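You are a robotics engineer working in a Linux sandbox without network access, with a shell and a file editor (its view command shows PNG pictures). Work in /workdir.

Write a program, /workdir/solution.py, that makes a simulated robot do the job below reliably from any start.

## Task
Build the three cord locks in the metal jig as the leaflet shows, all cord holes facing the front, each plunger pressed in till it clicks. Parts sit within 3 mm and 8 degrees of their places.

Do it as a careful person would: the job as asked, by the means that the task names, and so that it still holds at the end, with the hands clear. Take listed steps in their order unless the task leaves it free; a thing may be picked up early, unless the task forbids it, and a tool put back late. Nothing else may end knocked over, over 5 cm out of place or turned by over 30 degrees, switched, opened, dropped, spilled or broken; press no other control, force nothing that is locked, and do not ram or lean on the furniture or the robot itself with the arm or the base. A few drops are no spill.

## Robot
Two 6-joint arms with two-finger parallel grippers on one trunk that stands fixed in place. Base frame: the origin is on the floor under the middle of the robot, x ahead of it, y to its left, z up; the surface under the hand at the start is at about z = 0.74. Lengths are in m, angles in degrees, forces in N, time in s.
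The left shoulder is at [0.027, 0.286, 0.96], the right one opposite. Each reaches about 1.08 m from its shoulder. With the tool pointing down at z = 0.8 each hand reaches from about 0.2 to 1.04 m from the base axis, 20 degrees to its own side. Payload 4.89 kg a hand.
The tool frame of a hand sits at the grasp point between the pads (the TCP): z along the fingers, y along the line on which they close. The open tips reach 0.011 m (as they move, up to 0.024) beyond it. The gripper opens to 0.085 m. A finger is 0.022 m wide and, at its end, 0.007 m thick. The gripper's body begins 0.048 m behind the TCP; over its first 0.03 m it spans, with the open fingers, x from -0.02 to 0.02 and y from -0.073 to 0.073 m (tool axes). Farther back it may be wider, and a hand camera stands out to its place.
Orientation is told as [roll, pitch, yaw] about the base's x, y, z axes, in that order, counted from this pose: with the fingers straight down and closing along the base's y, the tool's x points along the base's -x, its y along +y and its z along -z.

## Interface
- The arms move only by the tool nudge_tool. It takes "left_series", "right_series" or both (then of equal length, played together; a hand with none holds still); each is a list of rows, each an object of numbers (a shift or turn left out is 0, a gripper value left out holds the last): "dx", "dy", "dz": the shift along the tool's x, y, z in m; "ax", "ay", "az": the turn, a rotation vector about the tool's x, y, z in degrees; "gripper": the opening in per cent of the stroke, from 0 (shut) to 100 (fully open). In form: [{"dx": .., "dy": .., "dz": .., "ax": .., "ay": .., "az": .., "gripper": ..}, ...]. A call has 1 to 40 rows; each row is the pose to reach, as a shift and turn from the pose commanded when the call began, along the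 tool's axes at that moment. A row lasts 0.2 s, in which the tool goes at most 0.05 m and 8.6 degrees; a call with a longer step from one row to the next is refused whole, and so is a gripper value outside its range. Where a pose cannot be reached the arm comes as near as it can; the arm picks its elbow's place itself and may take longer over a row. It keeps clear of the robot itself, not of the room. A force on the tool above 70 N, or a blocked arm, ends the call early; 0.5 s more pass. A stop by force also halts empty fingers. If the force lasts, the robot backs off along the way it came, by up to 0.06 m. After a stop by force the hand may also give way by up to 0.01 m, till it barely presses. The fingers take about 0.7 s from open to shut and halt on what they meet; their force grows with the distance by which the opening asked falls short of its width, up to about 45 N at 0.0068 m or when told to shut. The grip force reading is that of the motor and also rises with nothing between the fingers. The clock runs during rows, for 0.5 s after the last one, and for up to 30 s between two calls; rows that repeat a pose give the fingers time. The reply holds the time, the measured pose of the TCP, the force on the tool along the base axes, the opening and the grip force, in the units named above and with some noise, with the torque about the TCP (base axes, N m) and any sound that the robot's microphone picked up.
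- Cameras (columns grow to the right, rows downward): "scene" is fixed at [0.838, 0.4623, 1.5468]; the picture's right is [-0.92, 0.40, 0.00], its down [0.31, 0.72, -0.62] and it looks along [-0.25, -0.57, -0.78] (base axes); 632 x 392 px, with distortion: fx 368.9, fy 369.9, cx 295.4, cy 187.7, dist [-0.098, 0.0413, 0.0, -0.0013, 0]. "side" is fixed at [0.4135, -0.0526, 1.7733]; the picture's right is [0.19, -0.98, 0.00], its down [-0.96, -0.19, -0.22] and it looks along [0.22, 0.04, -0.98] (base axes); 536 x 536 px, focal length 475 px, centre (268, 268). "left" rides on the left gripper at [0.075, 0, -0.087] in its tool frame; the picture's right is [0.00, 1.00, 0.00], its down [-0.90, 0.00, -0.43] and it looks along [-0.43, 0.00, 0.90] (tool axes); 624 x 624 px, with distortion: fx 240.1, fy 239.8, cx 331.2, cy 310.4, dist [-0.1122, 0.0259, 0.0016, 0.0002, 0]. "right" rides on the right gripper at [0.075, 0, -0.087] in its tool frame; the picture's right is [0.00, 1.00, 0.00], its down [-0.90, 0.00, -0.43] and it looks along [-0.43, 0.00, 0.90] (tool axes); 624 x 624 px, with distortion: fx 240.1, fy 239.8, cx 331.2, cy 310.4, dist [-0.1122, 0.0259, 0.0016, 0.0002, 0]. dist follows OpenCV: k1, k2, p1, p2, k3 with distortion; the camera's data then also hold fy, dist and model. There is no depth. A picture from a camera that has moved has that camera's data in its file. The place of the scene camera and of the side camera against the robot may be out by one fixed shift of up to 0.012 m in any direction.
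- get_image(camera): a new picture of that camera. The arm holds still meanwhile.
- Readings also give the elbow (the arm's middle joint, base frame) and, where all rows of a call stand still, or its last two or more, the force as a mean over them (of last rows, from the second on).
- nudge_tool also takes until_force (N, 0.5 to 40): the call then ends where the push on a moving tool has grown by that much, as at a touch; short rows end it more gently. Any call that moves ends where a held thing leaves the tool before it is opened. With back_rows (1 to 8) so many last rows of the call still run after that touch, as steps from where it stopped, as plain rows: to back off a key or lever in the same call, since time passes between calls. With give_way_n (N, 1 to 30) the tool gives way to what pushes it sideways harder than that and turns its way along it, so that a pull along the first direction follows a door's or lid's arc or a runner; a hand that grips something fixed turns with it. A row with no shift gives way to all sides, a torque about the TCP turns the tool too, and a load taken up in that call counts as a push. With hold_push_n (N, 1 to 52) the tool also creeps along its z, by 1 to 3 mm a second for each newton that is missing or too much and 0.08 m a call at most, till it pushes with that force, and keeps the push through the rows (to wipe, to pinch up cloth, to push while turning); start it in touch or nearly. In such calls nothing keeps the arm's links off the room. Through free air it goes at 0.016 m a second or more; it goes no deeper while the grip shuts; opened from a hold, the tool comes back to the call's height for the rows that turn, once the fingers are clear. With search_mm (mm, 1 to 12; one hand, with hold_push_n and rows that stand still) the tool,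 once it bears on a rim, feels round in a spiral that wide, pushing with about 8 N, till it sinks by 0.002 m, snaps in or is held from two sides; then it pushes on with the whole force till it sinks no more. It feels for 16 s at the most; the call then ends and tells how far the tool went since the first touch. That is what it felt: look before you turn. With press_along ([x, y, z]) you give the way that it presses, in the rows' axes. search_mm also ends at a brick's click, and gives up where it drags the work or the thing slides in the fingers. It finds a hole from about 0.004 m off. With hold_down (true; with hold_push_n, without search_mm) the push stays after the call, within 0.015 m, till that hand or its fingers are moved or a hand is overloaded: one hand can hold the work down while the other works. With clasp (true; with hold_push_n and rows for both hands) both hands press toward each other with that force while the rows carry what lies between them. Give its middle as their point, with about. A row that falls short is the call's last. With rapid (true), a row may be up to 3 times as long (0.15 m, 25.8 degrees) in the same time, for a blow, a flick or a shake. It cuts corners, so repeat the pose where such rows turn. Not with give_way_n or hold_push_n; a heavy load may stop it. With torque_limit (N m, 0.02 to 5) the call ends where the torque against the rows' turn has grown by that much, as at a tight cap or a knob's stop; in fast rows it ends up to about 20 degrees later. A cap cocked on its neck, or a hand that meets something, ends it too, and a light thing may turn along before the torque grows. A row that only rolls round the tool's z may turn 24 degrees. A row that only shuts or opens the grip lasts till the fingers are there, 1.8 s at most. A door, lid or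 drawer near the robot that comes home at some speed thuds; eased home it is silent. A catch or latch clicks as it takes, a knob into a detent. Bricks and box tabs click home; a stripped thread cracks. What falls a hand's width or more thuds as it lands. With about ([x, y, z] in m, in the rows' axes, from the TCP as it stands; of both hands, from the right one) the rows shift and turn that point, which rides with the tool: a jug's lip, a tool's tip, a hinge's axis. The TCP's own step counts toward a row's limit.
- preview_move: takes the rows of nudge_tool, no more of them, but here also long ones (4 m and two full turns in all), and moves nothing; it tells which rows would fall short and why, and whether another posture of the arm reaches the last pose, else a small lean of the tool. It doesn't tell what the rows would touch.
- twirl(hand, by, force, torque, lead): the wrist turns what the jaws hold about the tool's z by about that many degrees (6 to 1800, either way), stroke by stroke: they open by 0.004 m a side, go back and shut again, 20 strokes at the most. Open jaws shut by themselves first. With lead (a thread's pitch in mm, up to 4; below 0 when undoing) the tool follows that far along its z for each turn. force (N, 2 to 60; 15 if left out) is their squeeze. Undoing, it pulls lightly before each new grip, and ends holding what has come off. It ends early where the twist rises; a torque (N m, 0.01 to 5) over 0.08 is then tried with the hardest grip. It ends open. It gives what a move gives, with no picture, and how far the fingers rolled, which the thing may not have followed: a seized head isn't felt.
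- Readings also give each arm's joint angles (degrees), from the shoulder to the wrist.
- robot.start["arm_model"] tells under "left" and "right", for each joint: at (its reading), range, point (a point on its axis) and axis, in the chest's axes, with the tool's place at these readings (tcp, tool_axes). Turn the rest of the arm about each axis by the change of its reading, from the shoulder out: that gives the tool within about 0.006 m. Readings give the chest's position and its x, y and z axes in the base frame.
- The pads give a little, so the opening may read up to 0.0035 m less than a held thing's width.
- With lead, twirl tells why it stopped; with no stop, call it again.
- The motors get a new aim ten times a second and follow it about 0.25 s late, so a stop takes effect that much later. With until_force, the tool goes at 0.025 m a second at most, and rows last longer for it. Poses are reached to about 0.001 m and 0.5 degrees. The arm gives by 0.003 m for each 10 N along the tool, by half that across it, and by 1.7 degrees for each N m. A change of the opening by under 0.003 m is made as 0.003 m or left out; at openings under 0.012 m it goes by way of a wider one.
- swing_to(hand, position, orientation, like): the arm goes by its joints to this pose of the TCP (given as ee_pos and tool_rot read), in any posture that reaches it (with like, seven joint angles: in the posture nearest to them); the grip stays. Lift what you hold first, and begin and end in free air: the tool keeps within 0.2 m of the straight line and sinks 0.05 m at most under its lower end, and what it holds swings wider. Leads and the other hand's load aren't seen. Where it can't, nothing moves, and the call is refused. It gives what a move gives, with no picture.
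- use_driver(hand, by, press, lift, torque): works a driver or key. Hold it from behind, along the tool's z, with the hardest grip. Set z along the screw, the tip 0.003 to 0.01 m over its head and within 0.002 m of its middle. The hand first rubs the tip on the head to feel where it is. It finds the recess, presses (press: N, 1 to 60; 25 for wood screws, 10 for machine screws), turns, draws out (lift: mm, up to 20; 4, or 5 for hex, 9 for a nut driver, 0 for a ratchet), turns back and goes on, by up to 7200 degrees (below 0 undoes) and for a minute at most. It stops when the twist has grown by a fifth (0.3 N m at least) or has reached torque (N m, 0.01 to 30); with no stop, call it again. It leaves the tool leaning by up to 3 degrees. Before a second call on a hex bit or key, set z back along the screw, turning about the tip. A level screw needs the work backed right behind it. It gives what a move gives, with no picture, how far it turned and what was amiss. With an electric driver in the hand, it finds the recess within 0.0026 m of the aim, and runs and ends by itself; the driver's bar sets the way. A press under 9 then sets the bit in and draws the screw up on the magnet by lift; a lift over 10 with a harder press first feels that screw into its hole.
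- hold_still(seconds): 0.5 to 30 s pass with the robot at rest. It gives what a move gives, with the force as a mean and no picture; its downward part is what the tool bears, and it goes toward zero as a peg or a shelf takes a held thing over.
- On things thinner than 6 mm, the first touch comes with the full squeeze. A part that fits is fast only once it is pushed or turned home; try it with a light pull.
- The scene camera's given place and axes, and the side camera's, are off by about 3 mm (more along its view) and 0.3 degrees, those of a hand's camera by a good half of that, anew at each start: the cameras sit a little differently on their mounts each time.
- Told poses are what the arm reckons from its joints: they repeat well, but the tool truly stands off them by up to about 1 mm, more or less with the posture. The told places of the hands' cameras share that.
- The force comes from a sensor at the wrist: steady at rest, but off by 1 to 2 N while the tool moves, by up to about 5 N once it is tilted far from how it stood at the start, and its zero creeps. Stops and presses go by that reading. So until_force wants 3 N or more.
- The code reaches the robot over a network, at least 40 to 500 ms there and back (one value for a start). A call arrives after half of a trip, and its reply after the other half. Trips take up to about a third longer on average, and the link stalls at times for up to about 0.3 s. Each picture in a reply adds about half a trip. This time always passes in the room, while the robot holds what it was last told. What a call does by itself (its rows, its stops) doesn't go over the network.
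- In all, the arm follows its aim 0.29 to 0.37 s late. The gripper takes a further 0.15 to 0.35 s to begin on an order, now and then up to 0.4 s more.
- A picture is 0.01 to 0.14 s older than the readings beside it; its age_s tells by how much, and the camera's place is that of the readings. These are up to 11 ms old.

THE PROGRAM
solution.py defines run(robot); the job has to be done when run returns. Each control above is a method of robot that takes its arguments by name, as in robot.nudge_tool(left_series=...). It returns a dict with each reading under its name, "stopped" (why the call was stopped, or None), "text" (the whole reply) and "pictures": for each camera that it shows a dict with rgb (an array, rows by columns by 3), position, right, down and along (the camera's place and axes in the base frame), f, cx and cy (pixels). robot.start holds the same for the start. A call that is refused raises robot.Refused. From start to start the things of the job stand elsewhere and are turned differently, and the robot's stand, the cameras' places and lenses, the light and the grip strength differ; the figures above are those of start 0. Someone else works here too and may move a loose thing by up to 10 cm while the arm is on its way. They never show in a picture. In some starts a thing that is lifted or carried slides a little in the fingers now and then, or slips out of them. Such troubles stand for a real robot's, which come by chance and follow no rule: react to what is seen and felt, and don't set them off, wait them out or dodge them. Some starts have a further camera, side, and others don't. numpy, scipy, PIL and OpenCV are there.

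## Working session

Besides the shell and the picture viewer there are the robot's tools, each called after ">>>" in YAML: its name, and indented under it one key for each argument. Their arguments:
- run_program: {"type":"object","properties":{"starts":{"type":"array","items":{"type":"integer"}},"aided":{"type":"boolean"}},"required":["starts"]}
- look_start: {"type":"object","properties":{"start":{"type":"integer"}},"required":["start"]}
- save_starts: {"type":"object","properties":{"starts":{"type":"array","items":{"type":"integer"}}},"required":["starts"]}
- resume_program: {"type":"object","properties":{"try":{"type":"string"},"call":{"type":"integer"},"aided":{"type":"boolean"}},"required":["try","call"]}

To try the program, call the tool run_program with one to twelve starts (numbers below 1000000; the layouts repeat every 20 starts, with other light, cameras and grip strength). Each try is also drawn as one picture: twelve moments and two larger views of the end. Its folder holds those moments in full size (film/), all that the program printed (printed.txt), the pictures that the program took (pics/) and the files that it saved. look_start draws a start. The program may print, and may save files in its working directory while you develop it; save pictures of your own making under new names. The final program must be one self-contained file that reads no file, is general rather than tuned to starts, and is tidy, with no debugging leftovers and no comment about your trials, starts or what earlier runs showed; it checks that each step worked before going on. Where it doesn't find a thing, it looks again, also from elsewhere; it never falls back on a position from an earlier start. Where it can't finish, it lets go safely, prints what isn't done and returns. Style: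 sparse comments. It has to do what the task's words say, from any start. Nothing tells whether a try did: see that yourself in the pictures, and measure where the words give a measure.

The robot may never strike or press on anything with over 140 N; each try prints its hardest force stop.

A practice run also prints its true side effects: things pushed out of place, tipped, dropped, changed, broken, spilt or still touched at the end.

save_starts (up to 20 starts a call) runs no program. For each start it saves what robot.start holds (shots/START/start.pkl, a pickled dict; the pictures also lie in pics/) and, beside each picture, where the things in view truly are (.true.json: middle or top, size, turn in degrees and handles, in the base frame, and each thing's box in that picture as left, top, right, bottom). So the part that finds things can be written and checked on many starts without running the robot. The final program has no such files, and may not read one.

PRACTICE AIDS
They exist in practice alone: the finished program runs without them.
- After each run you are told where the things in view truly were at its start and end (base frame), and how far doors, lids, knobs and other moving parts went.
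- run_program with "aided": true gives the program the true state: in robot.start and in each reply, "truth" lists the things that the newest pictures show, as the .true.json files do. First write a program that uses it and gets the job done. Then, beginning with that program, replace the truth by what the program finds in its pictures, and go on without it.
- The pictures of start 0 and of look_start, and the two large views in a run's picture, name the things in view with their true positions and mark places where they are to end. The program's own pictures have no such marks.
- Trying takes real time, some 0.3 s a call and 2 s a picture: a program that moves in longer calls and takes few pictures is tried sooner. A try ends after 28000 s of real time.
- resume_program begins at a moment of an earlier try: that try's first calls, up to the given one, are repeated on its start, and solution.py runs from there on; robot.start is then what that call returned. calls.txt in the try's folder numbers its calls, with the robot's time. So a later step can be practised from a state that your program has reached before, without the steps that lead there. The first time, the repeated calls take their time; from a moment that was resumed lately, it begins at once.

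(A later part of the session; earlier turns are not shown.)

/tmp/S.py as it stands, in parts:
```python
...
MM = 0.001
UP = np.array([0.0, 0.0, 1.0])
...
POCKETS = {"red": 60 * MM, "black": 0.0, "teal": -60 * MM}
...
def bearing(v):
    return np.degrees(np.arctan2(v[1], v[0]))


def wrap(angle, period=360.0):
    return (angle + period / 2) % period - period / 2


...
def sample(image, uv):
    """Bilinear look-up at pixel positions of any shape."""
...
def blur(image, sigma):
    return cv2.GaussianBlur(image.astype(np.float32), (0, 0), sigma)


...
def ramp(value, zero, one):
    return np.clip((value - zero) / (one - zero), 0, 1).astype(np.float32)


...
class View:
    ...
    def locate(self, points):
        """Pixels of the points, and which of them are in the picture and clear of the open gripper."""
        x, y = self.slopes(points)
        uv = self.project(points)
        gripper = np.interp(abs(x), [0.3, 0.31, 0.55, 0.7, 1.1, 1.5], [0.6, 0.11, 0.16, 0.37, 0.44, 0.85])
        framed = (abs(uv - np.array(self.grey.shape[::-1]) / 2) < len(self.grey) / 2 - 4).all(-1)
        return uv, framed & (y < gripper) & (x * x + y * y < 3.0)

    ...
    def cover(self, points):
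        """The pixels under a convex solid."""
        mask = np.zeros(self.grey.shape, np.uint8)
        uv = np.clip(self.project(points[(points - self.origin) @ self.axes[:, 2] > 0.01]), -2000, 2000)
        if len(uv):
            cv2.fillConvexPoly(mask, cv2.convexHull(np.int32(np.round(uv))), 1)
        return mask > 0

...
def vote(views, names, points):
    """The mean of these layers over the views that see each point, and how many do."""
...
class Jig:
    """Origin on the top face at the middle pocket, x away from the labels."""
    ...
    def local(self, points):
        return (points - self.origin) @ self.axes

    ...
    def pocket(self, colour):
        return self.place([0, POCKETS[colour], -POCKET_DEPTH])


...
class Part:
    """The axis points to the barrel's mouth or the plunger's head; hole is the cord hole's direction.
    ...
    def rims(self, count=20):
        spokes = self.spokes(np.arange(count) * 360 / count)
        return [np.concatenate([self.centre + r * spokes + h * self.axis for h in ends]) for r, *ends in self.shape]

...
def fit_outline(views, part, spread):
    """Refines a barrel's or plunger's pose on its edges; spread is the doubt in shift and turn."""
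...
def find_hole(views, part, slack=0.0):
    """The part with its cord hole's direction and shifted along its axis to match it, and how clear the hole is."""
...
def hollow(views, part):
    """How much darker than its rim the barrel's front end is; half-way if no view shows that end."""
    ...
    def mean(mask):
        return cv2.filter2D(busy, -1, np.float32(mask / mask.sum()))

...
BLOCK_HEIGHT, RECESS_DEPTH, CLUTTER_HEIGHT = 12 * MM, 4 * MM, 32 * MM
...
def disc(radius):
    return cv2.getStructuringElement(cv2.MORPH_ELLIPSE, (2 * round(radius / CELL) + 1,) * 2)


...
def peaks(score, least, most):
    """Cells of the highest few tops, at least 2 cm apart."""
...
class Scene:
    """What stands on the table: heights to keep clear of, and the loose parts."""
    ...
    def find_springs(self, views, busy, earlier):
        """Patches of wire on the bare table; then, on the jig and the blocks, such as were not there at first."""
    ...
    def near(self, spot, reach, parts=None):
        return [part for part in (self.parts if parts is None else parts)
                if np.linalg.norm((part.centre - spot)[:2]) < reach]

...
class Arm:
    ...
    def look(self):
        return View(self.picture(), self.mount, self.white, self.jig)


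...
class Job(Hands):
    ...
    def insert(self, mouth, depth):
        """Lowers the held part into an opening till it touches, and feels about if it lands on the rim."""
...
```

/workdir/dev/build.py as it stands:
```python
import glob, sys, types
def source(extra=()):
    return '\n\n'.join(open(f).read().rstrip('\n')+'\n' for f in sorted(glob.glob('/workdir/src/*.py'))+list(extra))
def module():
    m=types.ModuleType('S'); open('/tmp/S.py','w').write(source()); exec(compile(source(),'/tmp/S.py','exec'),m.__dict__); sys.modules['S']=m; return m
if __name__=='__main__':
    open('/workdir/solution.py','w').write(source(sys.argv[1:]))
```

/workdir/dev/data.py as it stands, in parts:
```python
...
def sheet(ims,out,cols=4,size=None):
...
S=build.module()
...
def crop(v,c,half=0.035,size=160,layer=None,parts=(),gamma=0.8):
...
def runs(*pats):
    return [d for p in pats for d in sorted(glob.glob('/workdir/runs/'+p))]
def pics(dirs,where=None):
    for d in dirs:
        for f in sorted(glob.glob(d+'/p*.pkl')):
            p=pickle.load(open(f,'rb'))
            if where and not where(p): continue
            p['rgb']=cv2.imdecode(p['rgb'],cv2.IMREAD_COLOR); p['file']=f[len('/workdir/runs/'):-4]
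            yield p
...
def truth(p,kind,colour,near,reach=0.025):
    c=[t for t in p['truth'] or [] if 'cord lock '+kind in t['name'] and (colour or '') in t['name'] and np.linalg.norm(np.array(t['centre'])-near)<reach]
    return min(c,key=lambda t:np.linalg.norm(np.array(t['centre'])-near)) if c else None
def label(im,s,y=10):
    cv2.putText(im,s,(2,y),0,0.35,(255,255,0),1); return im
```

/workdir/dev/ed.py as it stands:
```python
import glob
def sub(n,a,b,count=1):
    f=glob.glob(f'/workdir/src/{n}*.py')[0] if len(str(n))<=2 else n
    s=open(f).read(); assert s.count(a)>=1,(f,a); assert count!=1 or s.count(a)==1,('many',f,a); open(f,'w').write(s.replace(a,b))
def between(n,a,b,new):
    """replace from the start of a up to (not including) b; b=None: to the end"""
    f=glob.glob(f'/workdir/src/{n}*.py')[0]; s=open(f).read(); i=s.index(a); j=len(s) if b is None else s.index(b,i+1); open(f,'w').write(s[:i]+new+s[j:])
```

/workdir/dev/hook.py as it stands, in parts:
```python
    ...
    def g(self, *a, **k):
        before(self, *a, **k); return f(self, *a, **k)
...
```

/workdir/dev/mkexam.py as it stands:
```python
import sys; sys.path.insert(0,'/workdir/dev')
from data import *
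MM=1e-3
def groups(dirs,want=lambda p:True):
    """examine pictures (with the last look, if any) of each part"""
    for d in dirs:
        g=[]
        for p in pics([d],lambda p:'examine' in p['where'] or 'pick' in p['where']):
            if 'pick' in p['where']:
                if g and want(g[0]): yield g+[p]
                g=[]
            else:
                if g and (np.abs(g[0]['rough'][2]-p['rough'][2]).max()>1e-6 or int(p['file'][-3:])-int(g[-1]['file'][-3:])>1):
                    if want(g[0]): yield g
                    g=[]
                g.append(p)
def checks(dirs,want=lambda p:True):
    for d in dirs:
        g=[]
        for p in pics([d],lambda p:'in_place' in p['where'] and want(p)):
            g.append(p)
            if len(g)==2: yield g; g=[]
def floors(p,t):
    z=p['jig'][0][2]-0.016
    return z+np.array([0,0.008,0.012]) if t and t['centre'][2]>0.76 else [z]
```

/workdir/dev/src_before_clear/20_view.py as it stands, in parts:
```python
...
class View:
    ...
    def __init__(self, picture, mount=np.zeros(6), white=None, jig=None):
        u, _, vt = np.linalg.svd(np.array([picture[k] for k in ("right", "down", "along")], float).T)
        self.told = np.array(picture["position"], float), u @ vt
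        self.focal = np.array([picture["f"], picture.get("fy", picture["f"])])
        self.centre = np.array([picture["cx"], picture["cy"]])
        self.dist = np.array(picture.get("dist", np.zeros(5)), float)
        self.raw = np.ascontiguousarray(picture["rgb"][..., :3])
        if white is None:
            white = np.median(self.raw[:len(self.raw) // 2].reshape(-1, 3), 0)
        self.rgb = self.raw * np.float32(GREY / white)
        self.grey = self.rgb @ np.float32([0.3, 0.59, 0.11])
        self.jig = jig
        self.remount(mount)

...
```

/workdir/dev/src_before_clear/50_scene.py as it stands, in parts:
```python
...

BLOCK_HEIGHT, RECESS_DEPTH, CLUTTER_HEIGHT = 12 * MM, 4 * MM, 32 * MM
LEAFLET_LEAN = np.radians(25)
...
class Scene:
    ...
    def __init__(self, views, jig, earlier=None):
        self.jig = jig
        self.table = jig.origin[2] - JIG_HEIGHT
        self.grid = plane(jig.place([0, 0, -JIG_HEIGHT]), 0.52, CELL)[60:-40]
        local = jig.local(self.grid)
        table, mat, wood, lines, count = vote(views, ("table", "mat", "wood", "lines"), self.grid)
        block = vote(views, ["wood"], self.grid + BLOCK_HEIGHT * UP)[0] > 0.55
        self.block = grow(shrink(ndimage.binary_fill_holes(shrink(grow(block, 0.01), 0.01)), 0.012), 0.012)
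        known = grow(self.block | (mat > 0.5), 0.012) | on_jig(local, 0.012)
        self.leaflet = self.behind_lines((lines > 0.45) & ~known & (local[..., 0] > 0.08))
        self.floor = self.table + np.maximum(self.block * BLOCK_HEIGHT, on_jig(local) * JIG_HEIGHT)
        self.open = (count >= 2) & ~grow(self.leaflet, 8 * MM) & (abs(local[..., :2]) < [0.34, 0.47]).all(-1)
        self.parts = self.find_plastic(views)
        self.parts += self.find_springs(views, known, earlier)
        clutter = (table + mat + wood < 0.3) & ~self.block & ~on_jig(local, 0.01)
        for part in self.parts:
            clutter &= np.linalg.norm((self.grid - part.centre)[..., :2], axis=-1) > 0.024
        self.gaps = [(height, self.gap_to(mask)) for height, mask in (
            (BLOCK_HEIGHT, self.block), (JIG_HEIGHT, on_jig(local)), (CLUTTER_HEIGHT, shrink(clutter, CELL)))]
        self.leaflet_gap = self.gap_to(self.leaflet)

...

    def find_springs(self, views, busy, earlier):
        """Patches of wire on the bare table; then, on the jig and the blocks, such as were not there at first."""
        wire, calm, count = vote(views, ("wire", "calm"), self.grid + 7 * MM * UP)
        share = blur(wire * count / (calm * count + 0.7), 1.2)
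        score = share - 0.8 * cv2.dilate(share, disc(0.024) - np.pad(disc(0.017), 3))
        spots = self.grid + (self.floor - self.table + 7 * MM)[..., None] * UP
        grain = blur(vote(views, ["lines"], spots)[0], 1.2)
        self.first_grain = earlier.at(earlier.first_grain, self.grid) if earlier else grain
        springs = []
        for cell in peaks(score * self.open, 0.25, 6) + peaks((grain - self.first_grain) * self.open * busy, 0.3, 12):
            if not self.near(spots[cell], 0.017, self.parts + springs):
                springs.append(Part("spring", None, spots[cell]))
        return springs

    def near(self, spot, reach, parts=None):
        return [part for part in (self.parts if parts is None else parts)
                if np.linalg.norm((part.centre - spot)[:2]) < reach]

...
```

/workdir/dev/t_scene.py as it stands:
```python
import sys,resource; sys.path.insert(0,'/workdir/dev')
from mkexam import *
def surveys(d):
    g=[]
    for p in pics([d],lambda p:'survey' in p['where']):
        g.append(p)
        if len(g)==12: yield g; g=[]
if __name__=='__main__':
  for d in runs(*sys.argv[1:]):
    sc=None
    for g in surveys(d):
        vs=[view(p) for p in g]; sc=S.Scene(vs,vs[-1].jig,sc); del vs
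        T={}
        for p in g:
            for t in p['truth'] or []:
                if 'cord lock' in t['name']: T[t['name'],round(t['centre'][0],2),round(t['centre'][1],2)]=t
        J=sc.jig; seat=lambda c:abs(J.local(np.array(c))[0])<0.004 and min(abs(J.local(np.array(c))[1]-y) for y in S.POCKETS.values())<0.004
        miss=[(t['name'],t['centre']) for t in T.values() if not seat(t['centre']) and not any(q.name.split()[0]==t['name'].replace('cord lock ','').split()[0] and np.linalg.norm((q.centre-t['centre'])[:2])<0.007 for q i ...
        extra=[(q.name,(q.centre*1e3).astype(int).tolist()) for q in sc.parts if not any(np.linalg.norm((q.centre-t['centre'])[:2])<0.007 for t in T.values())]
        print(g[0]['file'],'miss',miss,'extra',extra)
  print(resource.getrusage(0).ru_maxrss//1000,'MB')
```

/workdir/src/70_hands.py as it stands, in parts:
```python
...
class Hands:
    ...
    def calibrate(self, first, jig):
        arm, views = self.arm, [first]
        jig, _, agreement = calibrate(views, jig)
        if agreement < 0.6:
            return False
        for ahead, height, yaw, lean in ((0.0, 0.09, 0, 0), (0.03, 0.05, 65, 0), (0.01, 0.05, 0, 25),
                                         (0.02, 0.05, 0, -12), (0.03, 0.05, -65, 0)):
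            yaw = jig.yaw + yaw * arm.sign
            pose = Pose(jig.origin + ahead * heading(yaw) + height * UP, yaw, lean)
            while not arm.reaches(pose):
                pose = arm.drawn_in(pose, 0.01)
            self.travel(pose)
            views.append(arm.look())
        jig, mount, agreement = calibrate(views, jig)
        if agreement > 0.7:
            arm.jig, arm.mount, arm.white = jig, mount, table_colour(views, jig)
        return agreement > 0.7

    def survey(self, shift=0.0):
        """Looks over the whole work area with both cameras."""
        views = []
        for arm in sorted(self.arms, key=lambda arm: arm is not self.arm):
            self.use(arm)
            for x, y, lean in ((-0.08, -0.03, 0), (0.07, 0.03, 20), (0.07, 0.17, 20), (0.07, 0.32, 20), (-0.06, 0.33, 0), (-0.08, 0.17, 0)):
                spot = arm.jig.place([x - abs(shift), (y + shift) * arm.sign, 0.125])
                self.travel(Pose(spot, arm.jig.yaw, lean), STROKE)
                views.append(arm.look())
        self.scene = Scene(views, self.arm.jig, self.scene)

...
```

View /workdir/v/nov.png

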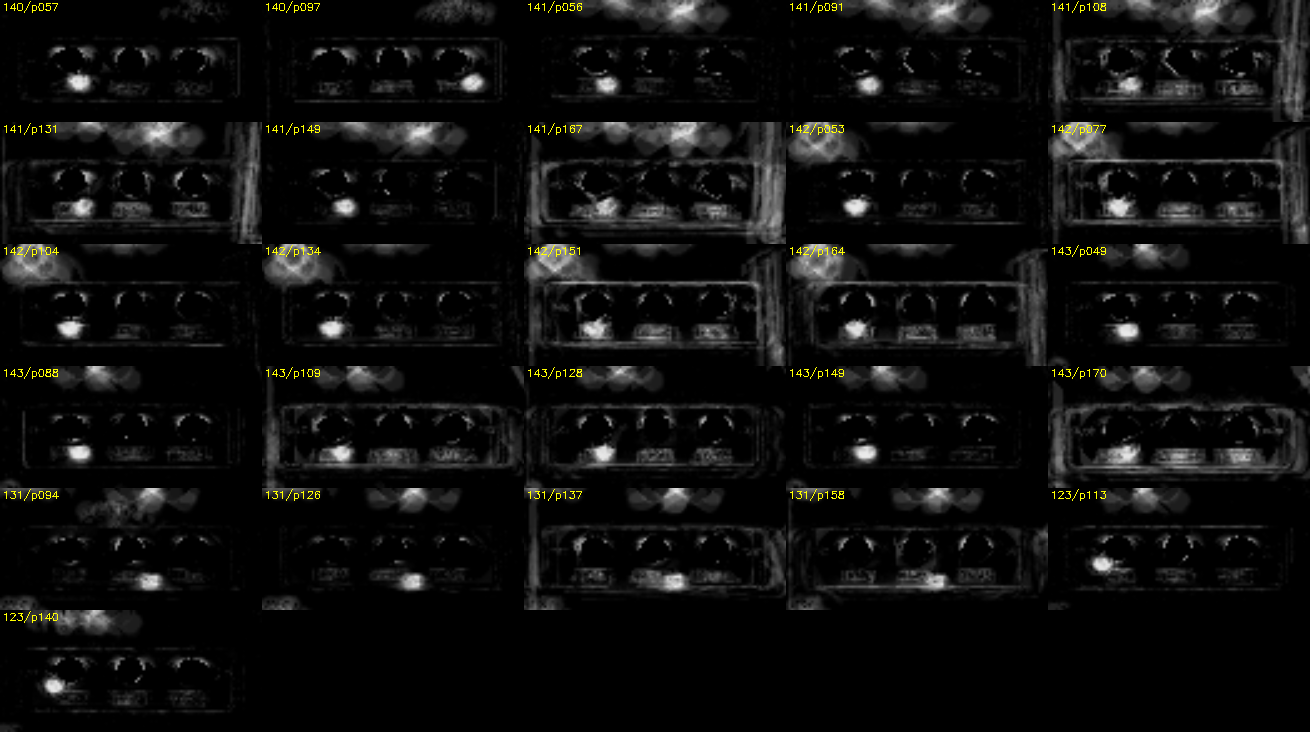

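```bash
cd /workdir; export OMP_NUM_THREADS=1 OPENBLAS_NUM_THREADS=1; python - <<'E'
import sys; sys.path.insert(0,'dev')
from ed import *
between(50,"    def find_springs","    def near",'''    def find_springs(self, views, busy):
        """Patches of wire on the bare table; then, on the jig and the blocks, such as were not there at first."""
        wire, calm, count = vote(views, ("wire", "calm"), self.grid + SPRING_MIDDLE * UP)
        share = blur(wire * count / (calm * count + 0.7), 1.2)
        bare = share - 0.8 * cv2.dilate(share, disc(0.024) - np.pad(disc(0.017), 3))
        spots = self.grid + (self.floor - self.table + SPRING_MIDDLE)[..., None] * UP
        new = blur(self.changes(views, spots), 1.2) * ramp(blur(vote(views, ["lines"], spots)[0], 1.2), 0.1, 0.4)
        springs = []
        for cell in peaks(bare * self.open, 0.25, 6) + peaks(new * self.open * busy, 0.55, 8):
            if not self.near(spots[cell], 0.014, self.parts + springs):
                springs.append(Part("spring", None, spots[cell]))
        return springs

    def changes(self, views, spots):
        """In what share of the views the ground behind each spot looks other than at first, known parts aside."""
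        total, count = 0.0, 0
        for view, first in zip(views, self.first_views):
            ground = spots + (spots - view.origin) * SPRING_MIDDLE / (view.origin[2] - spots[..., 2:])
            (now, seen), (then, known) = view.locate(ground), first.locate(ground)
            ratio = (sample(blur(view.rgb, 0.8), now) + 20) / (sample(blur(first.rgb, 0.8), then) + 20)
            change = np.uint8(np.clip(128 + 200 * np.log(ratio), 0, 255))
            change = np.float32(cv2.absdiff(change, cv2.medianBlur(change, 15)).max(-1))
            hidden = np.zeros(view.grey.shape, bool)
            for part in self.parts:
                hidden |= view.cover(np.concatenate(part.rims()))
            use = seen & known & (sample(np.float32(ndimage.binary_dilation(hidden, iterations=3)), now) < 0.5)
            total, count = total + ramp(change, 10, 30) * use, count + use
        return total / (count + 0.7)

''')
sub(50,"self.find_springs(views, known, earlier)","self.find_springs(views, known)")
sub(50,"        self.jig = jig\n","        self.jig, self.first_views = jig, earlier.first_views if earlier else views\n")
sub(50,"BLOCK_HEIGHT, RECESS_DEPTH, CLUTTER_HEIGHT = 12 * MM, 4 * MM, 32 * MM","BLOCK_HEIGHT, RECESS_DEPTH, CLUTTER_HEIGHT, SPRING_MIDDLE = 12 * MM, 4 * MM, 32 * MM, 7 * MM")
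sub(70,'''        views = []
        for arm in sorted(self.arms, key=lambda arm: arm is not self.arm):''','''        views = {arm: [] for arm in self.arms}
        for arm in sorted(self.arms, key=lambda arm: arm is not self.arm):''')
sub(70,'''                views.append(arm.look())
        self.scene = Scene(views, self.arm.jig, self.scene)''','''                views[arm].append(arm.look())
        self.scene = Scene(sum(views.values(), []), self.arm.jig, self.scene)''')
sub('/workdir/dev/t_scene.py',"vs=[view(p) for p in g]; sc=S.Scene(vs,vs[-1].jig,sc); del vs","vs=[view(p) for p in sorted(g,key=lambda p:p['side'])]; sc=S.Scene(vs,S.Jig(*g[-1]['jig']),sc); del vs")
sub('/workdir/dev/t_scene.py',"print(g[0]['file'],'miss',miss,'extra',extra)","""extra=[(n[0]+n.split()[-1][0],(J.local(np.array(c)/1e3)*1e3).astype(int).tolist()[:2]) for n,c in extra if abs(J.local(np.array(c)/1e3)[1])<0.3 and J.local(np.array(c)/1e3)[0]>-0.25]
        if miss or extra: print(g[0]['file'][2:],'MISS %s'%miss if miss else '',' '.join('%s%s'%e for e in extra),flush=True)""")
E
timeout 570 python dev/t_scene.py '017_start14[012]' '016_start1[23]*' | cut -c1-200
```

```text
7_start140/p118  ss[89, -262]
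7_start140/p160  ss[89, -262] ss[31, -269] ss[-29, -276]
7_start141/p050  ss[-13, -259]
7_start141/p102  ss[-8, -256] ss[24, 54] ss[24, -9] ss[23, -41] ss[23, -64]
7_start141/p125  ss[4, 44] ss[27, 42] ss[27, 20]
7_start141/p161  ss[-3, -259] ss[24, 42] ss[26, -66] ss[27, 64] ss[27, 20] ss[21, -44] ss[21, -16] ss[27, 87]
7_start141/p184  rp[101, -248] tp[39, -242] ss[27, 39] ss[26, -34] ss[27, 18] ss[27, 62] ss[27, -4] ss[26, -56] ss[126, -155]
7_start141/p209  ss[-13, -259] ss[86, -226]
7_start142/p013  ss[-71, -261]
7_start142/p053  ss[-71, -264]
7_start142/p071  ss[24, 52] ss[24, -65]
7_start142/p098  ss[-71, -261] ss[226, -180]
7_start142/p128  ss[-71, -261]
7_start142/p145  ss[24, 52] ss[29, 87]
7_start142/p164  ss[34, 96] ss[26, -58] ss[26, -30] ss[24, 44]
7_start142/p183  ss[-71, -264]
7_start142/p206  ss[-61, -262] ss[27, 64] ss[24, 41] ss[29, 84] ss[26, -79] ss[27, 0] ss[21, -38] ss[22, 19]
7_start142/p228  ss[34, 96] ss[23, -25] ss[23, -48] ss[24, 39] ss[27, 76] ss[24, 14] ss[26, -74]
7_start142/p256  ss[-71, -261]
6_start120/p116  ss[89, -259]
6_start120/p141 MISS [('black cord lock plunger', [0.694, -0.089, 0.785])] ss[89, -259] ss[-27, -272] ss[4, -19]
6_start120/p170  ss[89, -259] ss[32, -262] ss[-27, -272]
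6_start121/p029  ss[-15, -257]
6_start121/p057  ss[-15, -257]
```

```bash
cd /workdir; export OMP_NUM_THREADS=1 OPENBLAS_NUM_THREADS=1; cat runs/016_start120/printed.txt | tail -8; cat > dev/t_yaw.py <<'E'
import sys; sys.path.insert(0,'/workdir/dev')
from data import *
MM=1e-3
res={}
hm=S.hole_match
for d in runs(*sys.argv[1:]):
    P=list(pics([d],lambda p:'in_place' in p['where']))
    for a,b in zip(P,P[1:]):
        if not (a['lean']>10 and int(b['file'][-3:])==int(a['file'][-3:])+1 and b['lean']<10): continue
        vs=[view(a),view(b)]; jig=vs[0].jig
        col=min(S.POCKETS,key=lambda c:abs(jig.local(a['tip'])[1]-S.POCKETS[c]))
        seat=jig.pocket(col); tb=truth(a,'barrel',col,seat+[0,0,0.016],0.005); tp=truth(a,'plunger',col,seat+[0,0,0.033],0.005)
        if not tb: continue
        stage='plunger' if tp else a['step'][0] if a['step'][0]!='plunger' else 'spring'
        barrel=S.Part('barrel',col,seat+16.5*MM*S.UP,brim=seat[2]+13*MM)
        seen,ag=S.fit_outline(vs,barrel,np.r_[2*MM,2*MM,3*MM,0.002,0.002,0.002])
        out=[]
        for back in (1,0):
            S.hole_match=hm if back else (lambda v,p,dd,bk: hm(v,p,dd,bk)*(not bk))
            h,cl=S.find_hole(vs[:1],seen,1*MM)
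            out+=[S.wrap(S.bearing(h.hole)-(tb['yaw']+90),180),cl]
        r=np.r_[out,ag,(seen.centre-barrel.centre)*1e3,S.hollow(vs,seen),S.hollow(vs[1:],seen)]
        res.setdefault((stage,col),[]).append(r)
        if abs(S.wrap(tb['yaw']-90,180))>3 or abs(r[0])>3.5: print(a['file'],stage,col,tb['yaw'],r)
for k,v in sorted(res.items()):
    v=np.array(v); print(k,len(v),'err',v[:,[0,2]].mean(0),v[:,[0,2]].std(0),'max',abs(v[:,[0,2]]).max(0),'clar min',v[:,[1,3]].min(0),'ag',v[:,4].min().round(2),'off',abs(v[:,5:8]).max(0),'hollow',v[:,8:].min(0),v[:,8:].max(0))
E
time python dev/t_yaw.py '01[4-7]*'
```

```text
FAULT offset spring -1.8 p109
FAULT drop red plunger [ 0. 58. 64.] p115
At the red lock's plunger, the red plunger slipped out of the fingers; looking again.
FAULT drop black plunger [ -4. -35.  71.] p140
At the black lock's plunger, the black plunger slipped out of the fingers; looking again.
FAULT drop teal plunger [  2. -73.  72.] p169
At the teal lock's plunger, the teal plunger slipped out of the fingers; looking again.
All three cord locks are built.
014_start101/p072 plunger red 90.0 [-53.26   0.67 -52.93   0.67   0.72   0.11  -0.18   4.4   -0.11  -0.15]
014_start101/p087 plunger teal -91.0 [-50.6    0.44 -50.81   0.42   0.72  -1.41   0.66   3.73  -0.12  -0.16]
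014_start102/p064 spring teal -91.0 [ -6.75   2.89 -11.28   2.04   0.81  -0.88  -0.08   0.22   0.53   0.55]
014_start102/p075 plunger red 89.0 [54.63  0.62 54.26  0.62  0.81  0.36  0.39  5.3  -0.12 -0.15]
014_start102/p083 plunger black -90.0 [-49.94   0.93 -51.2    0.87   0.63  -0.51  -0.39   5.53  -0.12  -0.21]
014_start102/p091 plunger teal -90.0 [-50.46   0.59 -51.03   0.56   0.71  -1.12   0.32   5.69  -0.09  -0.15]
014_start103/p071 plunger red 88.0 [53.71  0.61 52.38  0.62  0.78 -0.04  0.15  3.71 -0.11 -0.14]
014_start103/p079 plunger black 90.0 [-50.17   1.06 -50.01   1.02   0.72  -0.05   0.15   3.65  -0.14  -0.24]
014_start104/p089 plunger red 90.0 [53.79  0.87 53.17  0.88  0.68  0.76 -0.36  4.36 -0.1  -0.13]
014_start104/p103 plunger teal -91.0 [49.54  0.45 49.24  0.31  0.65  0.34  0.31 -4.48  0.05 -0.14]
014_start107/p090 plunger red -90.0 [52.27  0.65 51.88  0.66  0.78  0.35  0.73  5.8  -0.13 -0.17]
014_start107/p105 plunger teal -90.0 [-42.62   0.45 -39.1    0.44   0.81  -0.47   0.04   3.5   -0.13  -0.17]
014_start109/p113 plunger red -90.0 [52.98  0.42 52.43  0.43  0.82  0.41 -0.07  3.95 -0.11 -0.11]
014_start109/p128 plunger teal -90.0 [-53.32   0.55 -54.62   0.51   0.77  -0.48   0.25   4.86  -0.1   -0.13]
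014_start97/p117 plunger red 90.0 [52.14  0.76 51.63  0.77  0.77 -0.5   0.87  4.45 -0.09 -0.13]
015_start110/p128 spring black 89.0 [-15.96   2.46 -20.49   1.87   0.82  -1.23  -0.63  -0.41   0.43   0.43]
015_start110/p145 plunger red 89.0 [52.1   0.63 48.92  0.64  0.84 -1.2   0.14  3.5  -0.13 -0.15]
015_start110/p152 plunger black 90.0 [53.68  1.03 54.16  1.    0.78 -1.18 -0.39  5.13 -0.17 -0.29]
015_start111/p125 spring red 90.0 [-6.01  3.3  -5.48  2.5   0.81  1.24 -0.45  0.    0.49  0.5 ]
015_start111/p287 plunger red 90.0 [54.98  0.64 54.93  0.63  0.76  0.78 -0.49  5.89 -0.12 -0.17]
015_start112/p061 barrel red -90.0 [14.84  1.12 14.81  1.37  0.2   3.53 -0.18 -1.65 -0.02 -0.04]
015_start112/p101 barrel red -90.0 [48.48  0.9  47.25  0.93  0.25  1.77 -0.18 12.34  0.02  0.02]
015_start112/p141 barrel red -90.0 [-24.16   1.03 -23.89   1.19   0.23   3.44  -0.2   -1.74  -0.01  -0.02]
015_start112/p165 barrel black -101.0 [ 6.67  1.93  6.97  2.27  0.38  1.46 -0.18  5.34  0.07  0.09]
015_start112/p182 barrel black -101.0 [-45.06   0.65  59.28   0.83   0.34   2.33   0.58  -1.92   0.05   0.06]
015_start112/p202 barrel black -101.0 [-0.43  2.22 -0.41  2.59  0.36  1.14 -0.28  7.95  0.11  0.15]
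015_start112/p219 barrel black -101.0 [60.51  1.16 59.75  1.19  0.33  1.3  -0.22 13.25  0.11  0.14]
015_start112/p236 barrel black -101.0 [ 19.28   1.57  20.13   1.58   0.6    3.43   0.71 -10.36   0.26   0.03]
015_start112/p256 barrel black -101.0 [58.89  1.48 57.58  1.53  0.36  0.42 -0.02 12.85  0.16  0.2 ]
015_start112/p280 barrel teal 57.0 [50.7   0.54 37.66  0.09  0.26 -0.46 -3.42 -8.04  0.   -0.01]
015_start112/p300 barrel teal 57.0 [88.83  0.52 70.67  0.7   0.14  0.81  1.47  1.94  0.07  0.12]
015_start112/p320 barrel teal 57.0 [60.65  0.56 61.91  0.8   0.12  1.04  1.22  2.37  0.1   0.15]
015_start112/p340 barrel teal 57.0 [61.72  0.53 62.9   0.83  0.27 -0.24  0.96  3.2   0.02  0.05]
015_start112/p360 barrel teal 57.0 [56.55  0.69 59.99  0.92  0.13  0.96  0.78  3.69  0.11  0.15]
015_start112/p380 barrel teal 57.0 [89.84  0.52 72.28  0.68  0.14  0.72  1.21  1.2   0.09  0.13]
015_start113/p161 plunger red 91.0 [51.87  0.71 51.57  0.72  0.74  0.3   0.05  4.72 -0.11 -0.14]
015_start114/p224 plunger red 90.0 [52.32  0.81 51.86  0.82  0.7  -1.26  0.38  4.63 -0.07 -0.1 ]
015_start118/p077 plunger red 91.0 [50.64  0.73 49.79  0.73  0.69 -0.38 -0.52  4.26 -0.07 -0.1 ]
015_start118/p085 plunger black -92.0 [-47.67   0.93 -50.     0.85   0.69   0.74  -0.33   5.09  -0.14  -0.24]
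015_start118/p118 plunger teal 90.0 [-50.     1.03 -50.98   0.98   0.68  -0.72   0.17   4.99  -0.07  -0.15]
016_start120/p083 spring black -90.0 [ -7.73   2.86 -20.55   1.31   0.85  -0.71   0.14  -0.03   0.44   0.46]
016_start120/p128 plunger red -90.0 [49.12  0.87 47.76  0.89  0.83 -0.11  0.2   4.84 -0.12 -0.15]
016_start120/p135 plunger red -91.0 [-51.45   0.74 -49.87   0.75   0.76  -0.99   0.33   3.96  -0.12  -0.15]
016_start120/p153 spring black -90.0 [-51.14   1.06 -49.75   1.09   0.62  -0.56   0.65   3.74  -0.01  -0.04]
016_start120/p164 plunger black -85.0 [-55.49   1.13 -55.77   1.08   0.67   0.31   0.63   4.46  -0.15  -0.27]
016_start120/p197 plunger teal 89.0 [-52.13   0.64 -52.6    0.61   0.63  -0.59   0.32   3.68  -0.09  -0.15]
016_start121/p101 barrel teal -75.0 [ 0.66  5.89  0.48  4.77  0.95  0.24 -0.3  -0.46  0.57  0.6 ]
016_start121/p115 barrel teal -75.0 [ 0.74  5.33  0.84  4.01  0.92 -0.16  0.09 -0.53  0.56  0.56]
016_start121/p136 spring black 90.0 [-12.89   2.45 -21.6    1.82   0.76  -0.04  -0.33  -0.28   0.48   0.47]
016_start121/p160 plunger red 90.0 [52.18  0.81 51.88  0.82  0.73  1.26  0.37  5.5  -0.08 -0.11]
016_start121/p167 plunger red 92.0 [-55.05   0.71 -53.74   0.71   0.77   0.31  -0.61   3.4   -0.04  -0.07]
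016_start121/p193 plunger black 90.0 [50.86  0.97 51.54  0.92  0.71  0.39  0.25  5.47 -0.18 -0.29]
016_start123/p221 plunger teal 90.0 [-49.68   0.33 -49.48   0.32   0.74  -0.33   0.21   3.24  -0.12  -0.15]
016_start127/p192 plunger red 91.0 [50.09  0.66 48.87  0.67  0.81 -1.42  0.5   3.87 -0.13 -0.11]
016_start127/p208 plunger teal -90.0 [-53.87   0.58 -53.95   0.56   0.82   0.05   0.6    4.79  -0.1   -0.1 ]
016_start131/p113 spring black -90.0 [ -7.85   2.47 -20.72   0.88   0.81  -1.36   0.7   -0.44   0.4    0.38]
016_start131/p261 spring black -90.0 [ 9.76  2.13 11.26  1.47  0.78 -1.15  0.45 -0.41  0.41  0.37]
016_start131/p288 spring black -93.0 [24.69  1.25 34.7   1.27  0.38 -3.29  1.78  0.31  0.17 -0.02]
016_start132/p075 barrel teal 70.0 [62.84  1.37 62.72  1.4   0.21 -0.46 -1.43  1.87 -0.01  0.  ]
016_start132/p148 spring black -90.0 [-7.31  1.73 13.2   1.77  0.77 -0.51 -0.01 -0.57  0.41  0.38]
016_start132/p189 plunger red -90.0 [51.55  0.63 47.19  0.64  0.8   1.02  0.89  4.04 -0.13 -0.14]
016_start132/p197 plunger black -88.0 [49.37  0.81 47.82  0.8   0.72 -0.81 -0.39  5.28 -0.17 -0.26]
017_start140/p146 plunger red 89.0 [49.84  0.58 47.47  0.6   0.81  0.89 -0.12  3.46 -0.09 -0.09]
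017_start140/p154 plunger black -89.0 [51.22  1.04 52.02  1.01  0.6  -0.7  -0.74  6.25 -0.2  -0.3 ]
017_start141/p232 plunger red 90.0 [52.4   0.51 52.35  0.51  0.79  0.29 -0.71  3.32 -0.06 -0.07]
017_start142/p279 plunger red 106.0 [38.23  0.78 38.16  0.78  0.7  -0.13  0.85  4.88 -0.05 -0.08]
017_start143/p247 plunger red 90.0 [-53.37   0.8  -52.81   0.8    0.7   -1.11  -0.32   4.38  -0.11  -0.15]
017_start143/p254 plunger black 94.0 [ 1.69  1.85  1.38  1.82  0.73 -0.93 -0.46  2.09 -0.17 -0.25]
('barrel', 'black') 28 err [3.72 7.37] [18.13 18.28] max [60.51 59.75] clar min [0.65 0.83] ag 0.33 off [ 3.43  0.92 13.25] hollow [0.05 0.03] [0.62 0.68]
('barrel', 'red') 28 err [1.44 1.22] [10.54 10.35] max [48.48 47.25] clar min [0.9  0.93] ag 0.15 off [ 3.53  0.73 12.34] hollow [-0.02 -0.04] [0.59 0.61]
('barrel', 'teal') 33 err [14.38 12.93] [28.26 25.49] max [89.84 72.28] clar min [0.52 0.09] ag 0.12 off [1.18 3.42 8.04] hollow [-0.01 -0.01] [0.63 0.65]
('plunger', 'black') 22 err [-0.19 -0.16] [30.83 31.13] max [55.49 55.77] clar min [0.81 0.8 ] ag 0.6 off [1.18 0.74 6.25] hollow [-0.23 -0.31] [-0.12 -0.19]
('plunger', 'red') 25 err [28.61 28.3 ] [39.32 38.41] max [55.05 54.93] clar min [0.42 0.43] ag 0.68 off [1.42 0.89 5.89] hollow [-0.14 -0.17] [-0.04 -0.07]
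('plunger', 'teal') 19 err [-19.01 -18.76] [28.98 29.17] max [53.87 54.62] clar min [0.33 0.31] ag 0.63 off [1.41 0.84 5.69] hollow [-0.19 -0.17] [ 0.05 -0.1 ]
('spring', 'black') 39 err [-1.49 -3.63] [ 9.94 14.78] max [51.14 49.75] clar min [1.06 0.59] ag 0.38 off [3.29 1.78 3.74] hollow [-0.01 -0.04] [0.6  0.63]
('spring', 'red') 41 err [ 0.   -2.03] [1.18 6.62] max [ 6.01 20.31] clar min [1.8 0.8] ag 0.81 off [1.4  0.86 0.86] hollow [0.43 0.42] [0.63 0.7 ]
('spring', 'teal') 72 err [-0.22 -0.98] [1.18 4.44] max [ 6.75 18.3 ] clar min [1.92 1.17] ag 0.49 off [1.73 0.77 0.93] hollow [0.43 0.43] [0.61 0.64]
real	0m57.273s
user	0m54.389s
sys	0m1.502s
```

```bash
cd /workdir; export OMP_NUM_THREADS=1 OPENBLAS_NUM_THREADS=1; cat > dev/t_yaw.py <<'E'
import sys; sys.path.insert(0,'/workdir/dev')
from data import *
import os,pickle
MM=1e-3
def cases(pats):
  for d in runs(*pats):
    P=list(pics([d],lambda p:'in_place' in p['where']))
    for a,b in zip(P,P[1:]):
        if not (a['lean']>10 and int(b['file'][-3:])==int(a['file'][-3:])+1 and b['lean']<10): continue
        jig=S.Jig(*a['jig'])
        col=min(S.POCKETS,key=lambda c:abs(jig.local(a['tip'])[1]-S.POCKETS[c]))
        seat=jig.pocket(col); tb=truth(a,'barrel',col,seat+[0,0,0.016],0.005); tp=truth(a,'plunger',col,seat+[0,0,0.033],0.005)
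        if not tb or tb['tilt']>3: continue
        stage='plunger' if tp else a['step'][0] if a['step'][0]!='plunger' else 'spring'
        yield a,b,stage,col,seat,tb
if __name__=='__main__':
  res={}; ims=[]
  for a,b,stage,col,seat,tb in cases(sys.argv[1:]):
        vs=[view(a),view(b)]
        barrel=S.Part('barrel',col,seat+16.5*MM*S.UP,brim=seat[2]+13*MM)
        seen,ag=S.fit_outline(vs,barrel,np.r_[2*MM,2*MM,0.05*MM,0.002,0.002,0.002])
        seen.centre[2]=barrel.centre[2]
        h,cl=S.find_hole(vs[:1],seen,1*MM)
        r=np.r_[S.wrap(S.bearing(h.hole)-(tb['yaw']+90),180),cl,ag,(seen.centre-barrel.centre)[:2]*1e3,a['lean'],a['yaw']]
        res.setdefault((stage,col),[]).append(r)
        if abs(r[0])>3.5 or (stage=='plunger' and abs(S.wrap(tb['yaw']-90,180))>3):
            print(a['file'],stage,col,tb['yaw'],r)
            ims.append(label(crop(vs[0],seen.centre+[0,0,0.01],0.028,200,parts=[seen],gamma=0.6),a['file'][9:]+' %.0f'%r[0]))
  for k,v in sorted(res.items()):
    v=np.array(v); print(k,len(v),'err %.1f %.1f max %.1f'%(v[:,0].mean(),v[:,0].std(),abs(v[:,0]).max()),'clar',np.percentile(v[:,1],[0,50]))
  sheet(ims[:24],'v/show.png',6)
E
time python dev/t_yaw.py '01[4-7]*'
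```

```text
014_start102/p064 spring teal -91.0 [-7.16  2.92  0.81 -0.75 -0.05 35.1  -0.1 ]
015_start110/p128 spring black 89.0 [-16.3    2.49   0.83  -1.34  -0.62  35.2    0.1 ]
015_start111/p125 spring red 90.0 [-6.03  3.3   0.81  1.25 -0.44 35.   -0.2 ]
015_start118/p062 spring teal 89.0 [-4.08  3.84  0.79 -0.74  0.28 35.   -0.1 ]
016_start120/p083 spring black -90.0 [-7.6   2.88  0.85 -0.72  0.14 34.9   0.1 ]
016_start120/p164 plunger black -85.0 [-0.06  4.19  0.68  0.1   0.61 35.1  -0.3 ]
016_start121/p136 spring black 90.0 [-12.31   2.55   0.76  -0.28  -0.28  35.    -0.1 ]
016_start131/p113 spring black -90.0 [-4.28  2.85  0.81 -1.46  0.68 35.1  -0.1 ]
016_start131/p261 spring black -90.0 [11.41  2.14  0.8  -1.32  0.43 34.8   0.2 ]
016_start132/p148 spring black -90.0 [-7.28  1.73  0.79 -0.6  -0.03 35.   -0.4 ]
017_start142/p279 plunger red 106.0 [-0.05  3.07  0.72 -0.19  0.87 34.9   0.1 ]
017_start143/p254 plunger black 94.0 [ 0.05  3.94  0.75 -1.03 -0.49 34.9  -0.2 ]
('barrel', 'black') 22 err 0.2 0.6 max 1.1 clar [5.35 5.9 ]
('barrel', 'red') 23 err 0.2 0.6 max 1.7 clar [5.03 5.78]
('barrel', 'teal') 26 err 0.2 0.5 max 1.0 clar [4.71 6.14]
('plunger', 'black') 22 err -0.5 0.9 max 2.8 clar [3.19 3.86]
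('plunger', 'red') 25 err 0.0 0.7 max 1.1 clar [2.11 3.07]
('plunger', 'teal') 19 err -0.6 1.0 max 2.6 clar [1.99 2.85]
('spring', 'black') 38 err -0.8 4.2 max 16.3 clar [1.73 4.42]
('spring', 'red') 41 err 0.0 1.2 max 6.0 clar [1.81 4.81]
('spring', 'teal') 72 err -0.2 1.2 max 7.2 clar [1.89 5.35]
real	0m36.823s
user	0m36.029s
sys	0m0.535s
```

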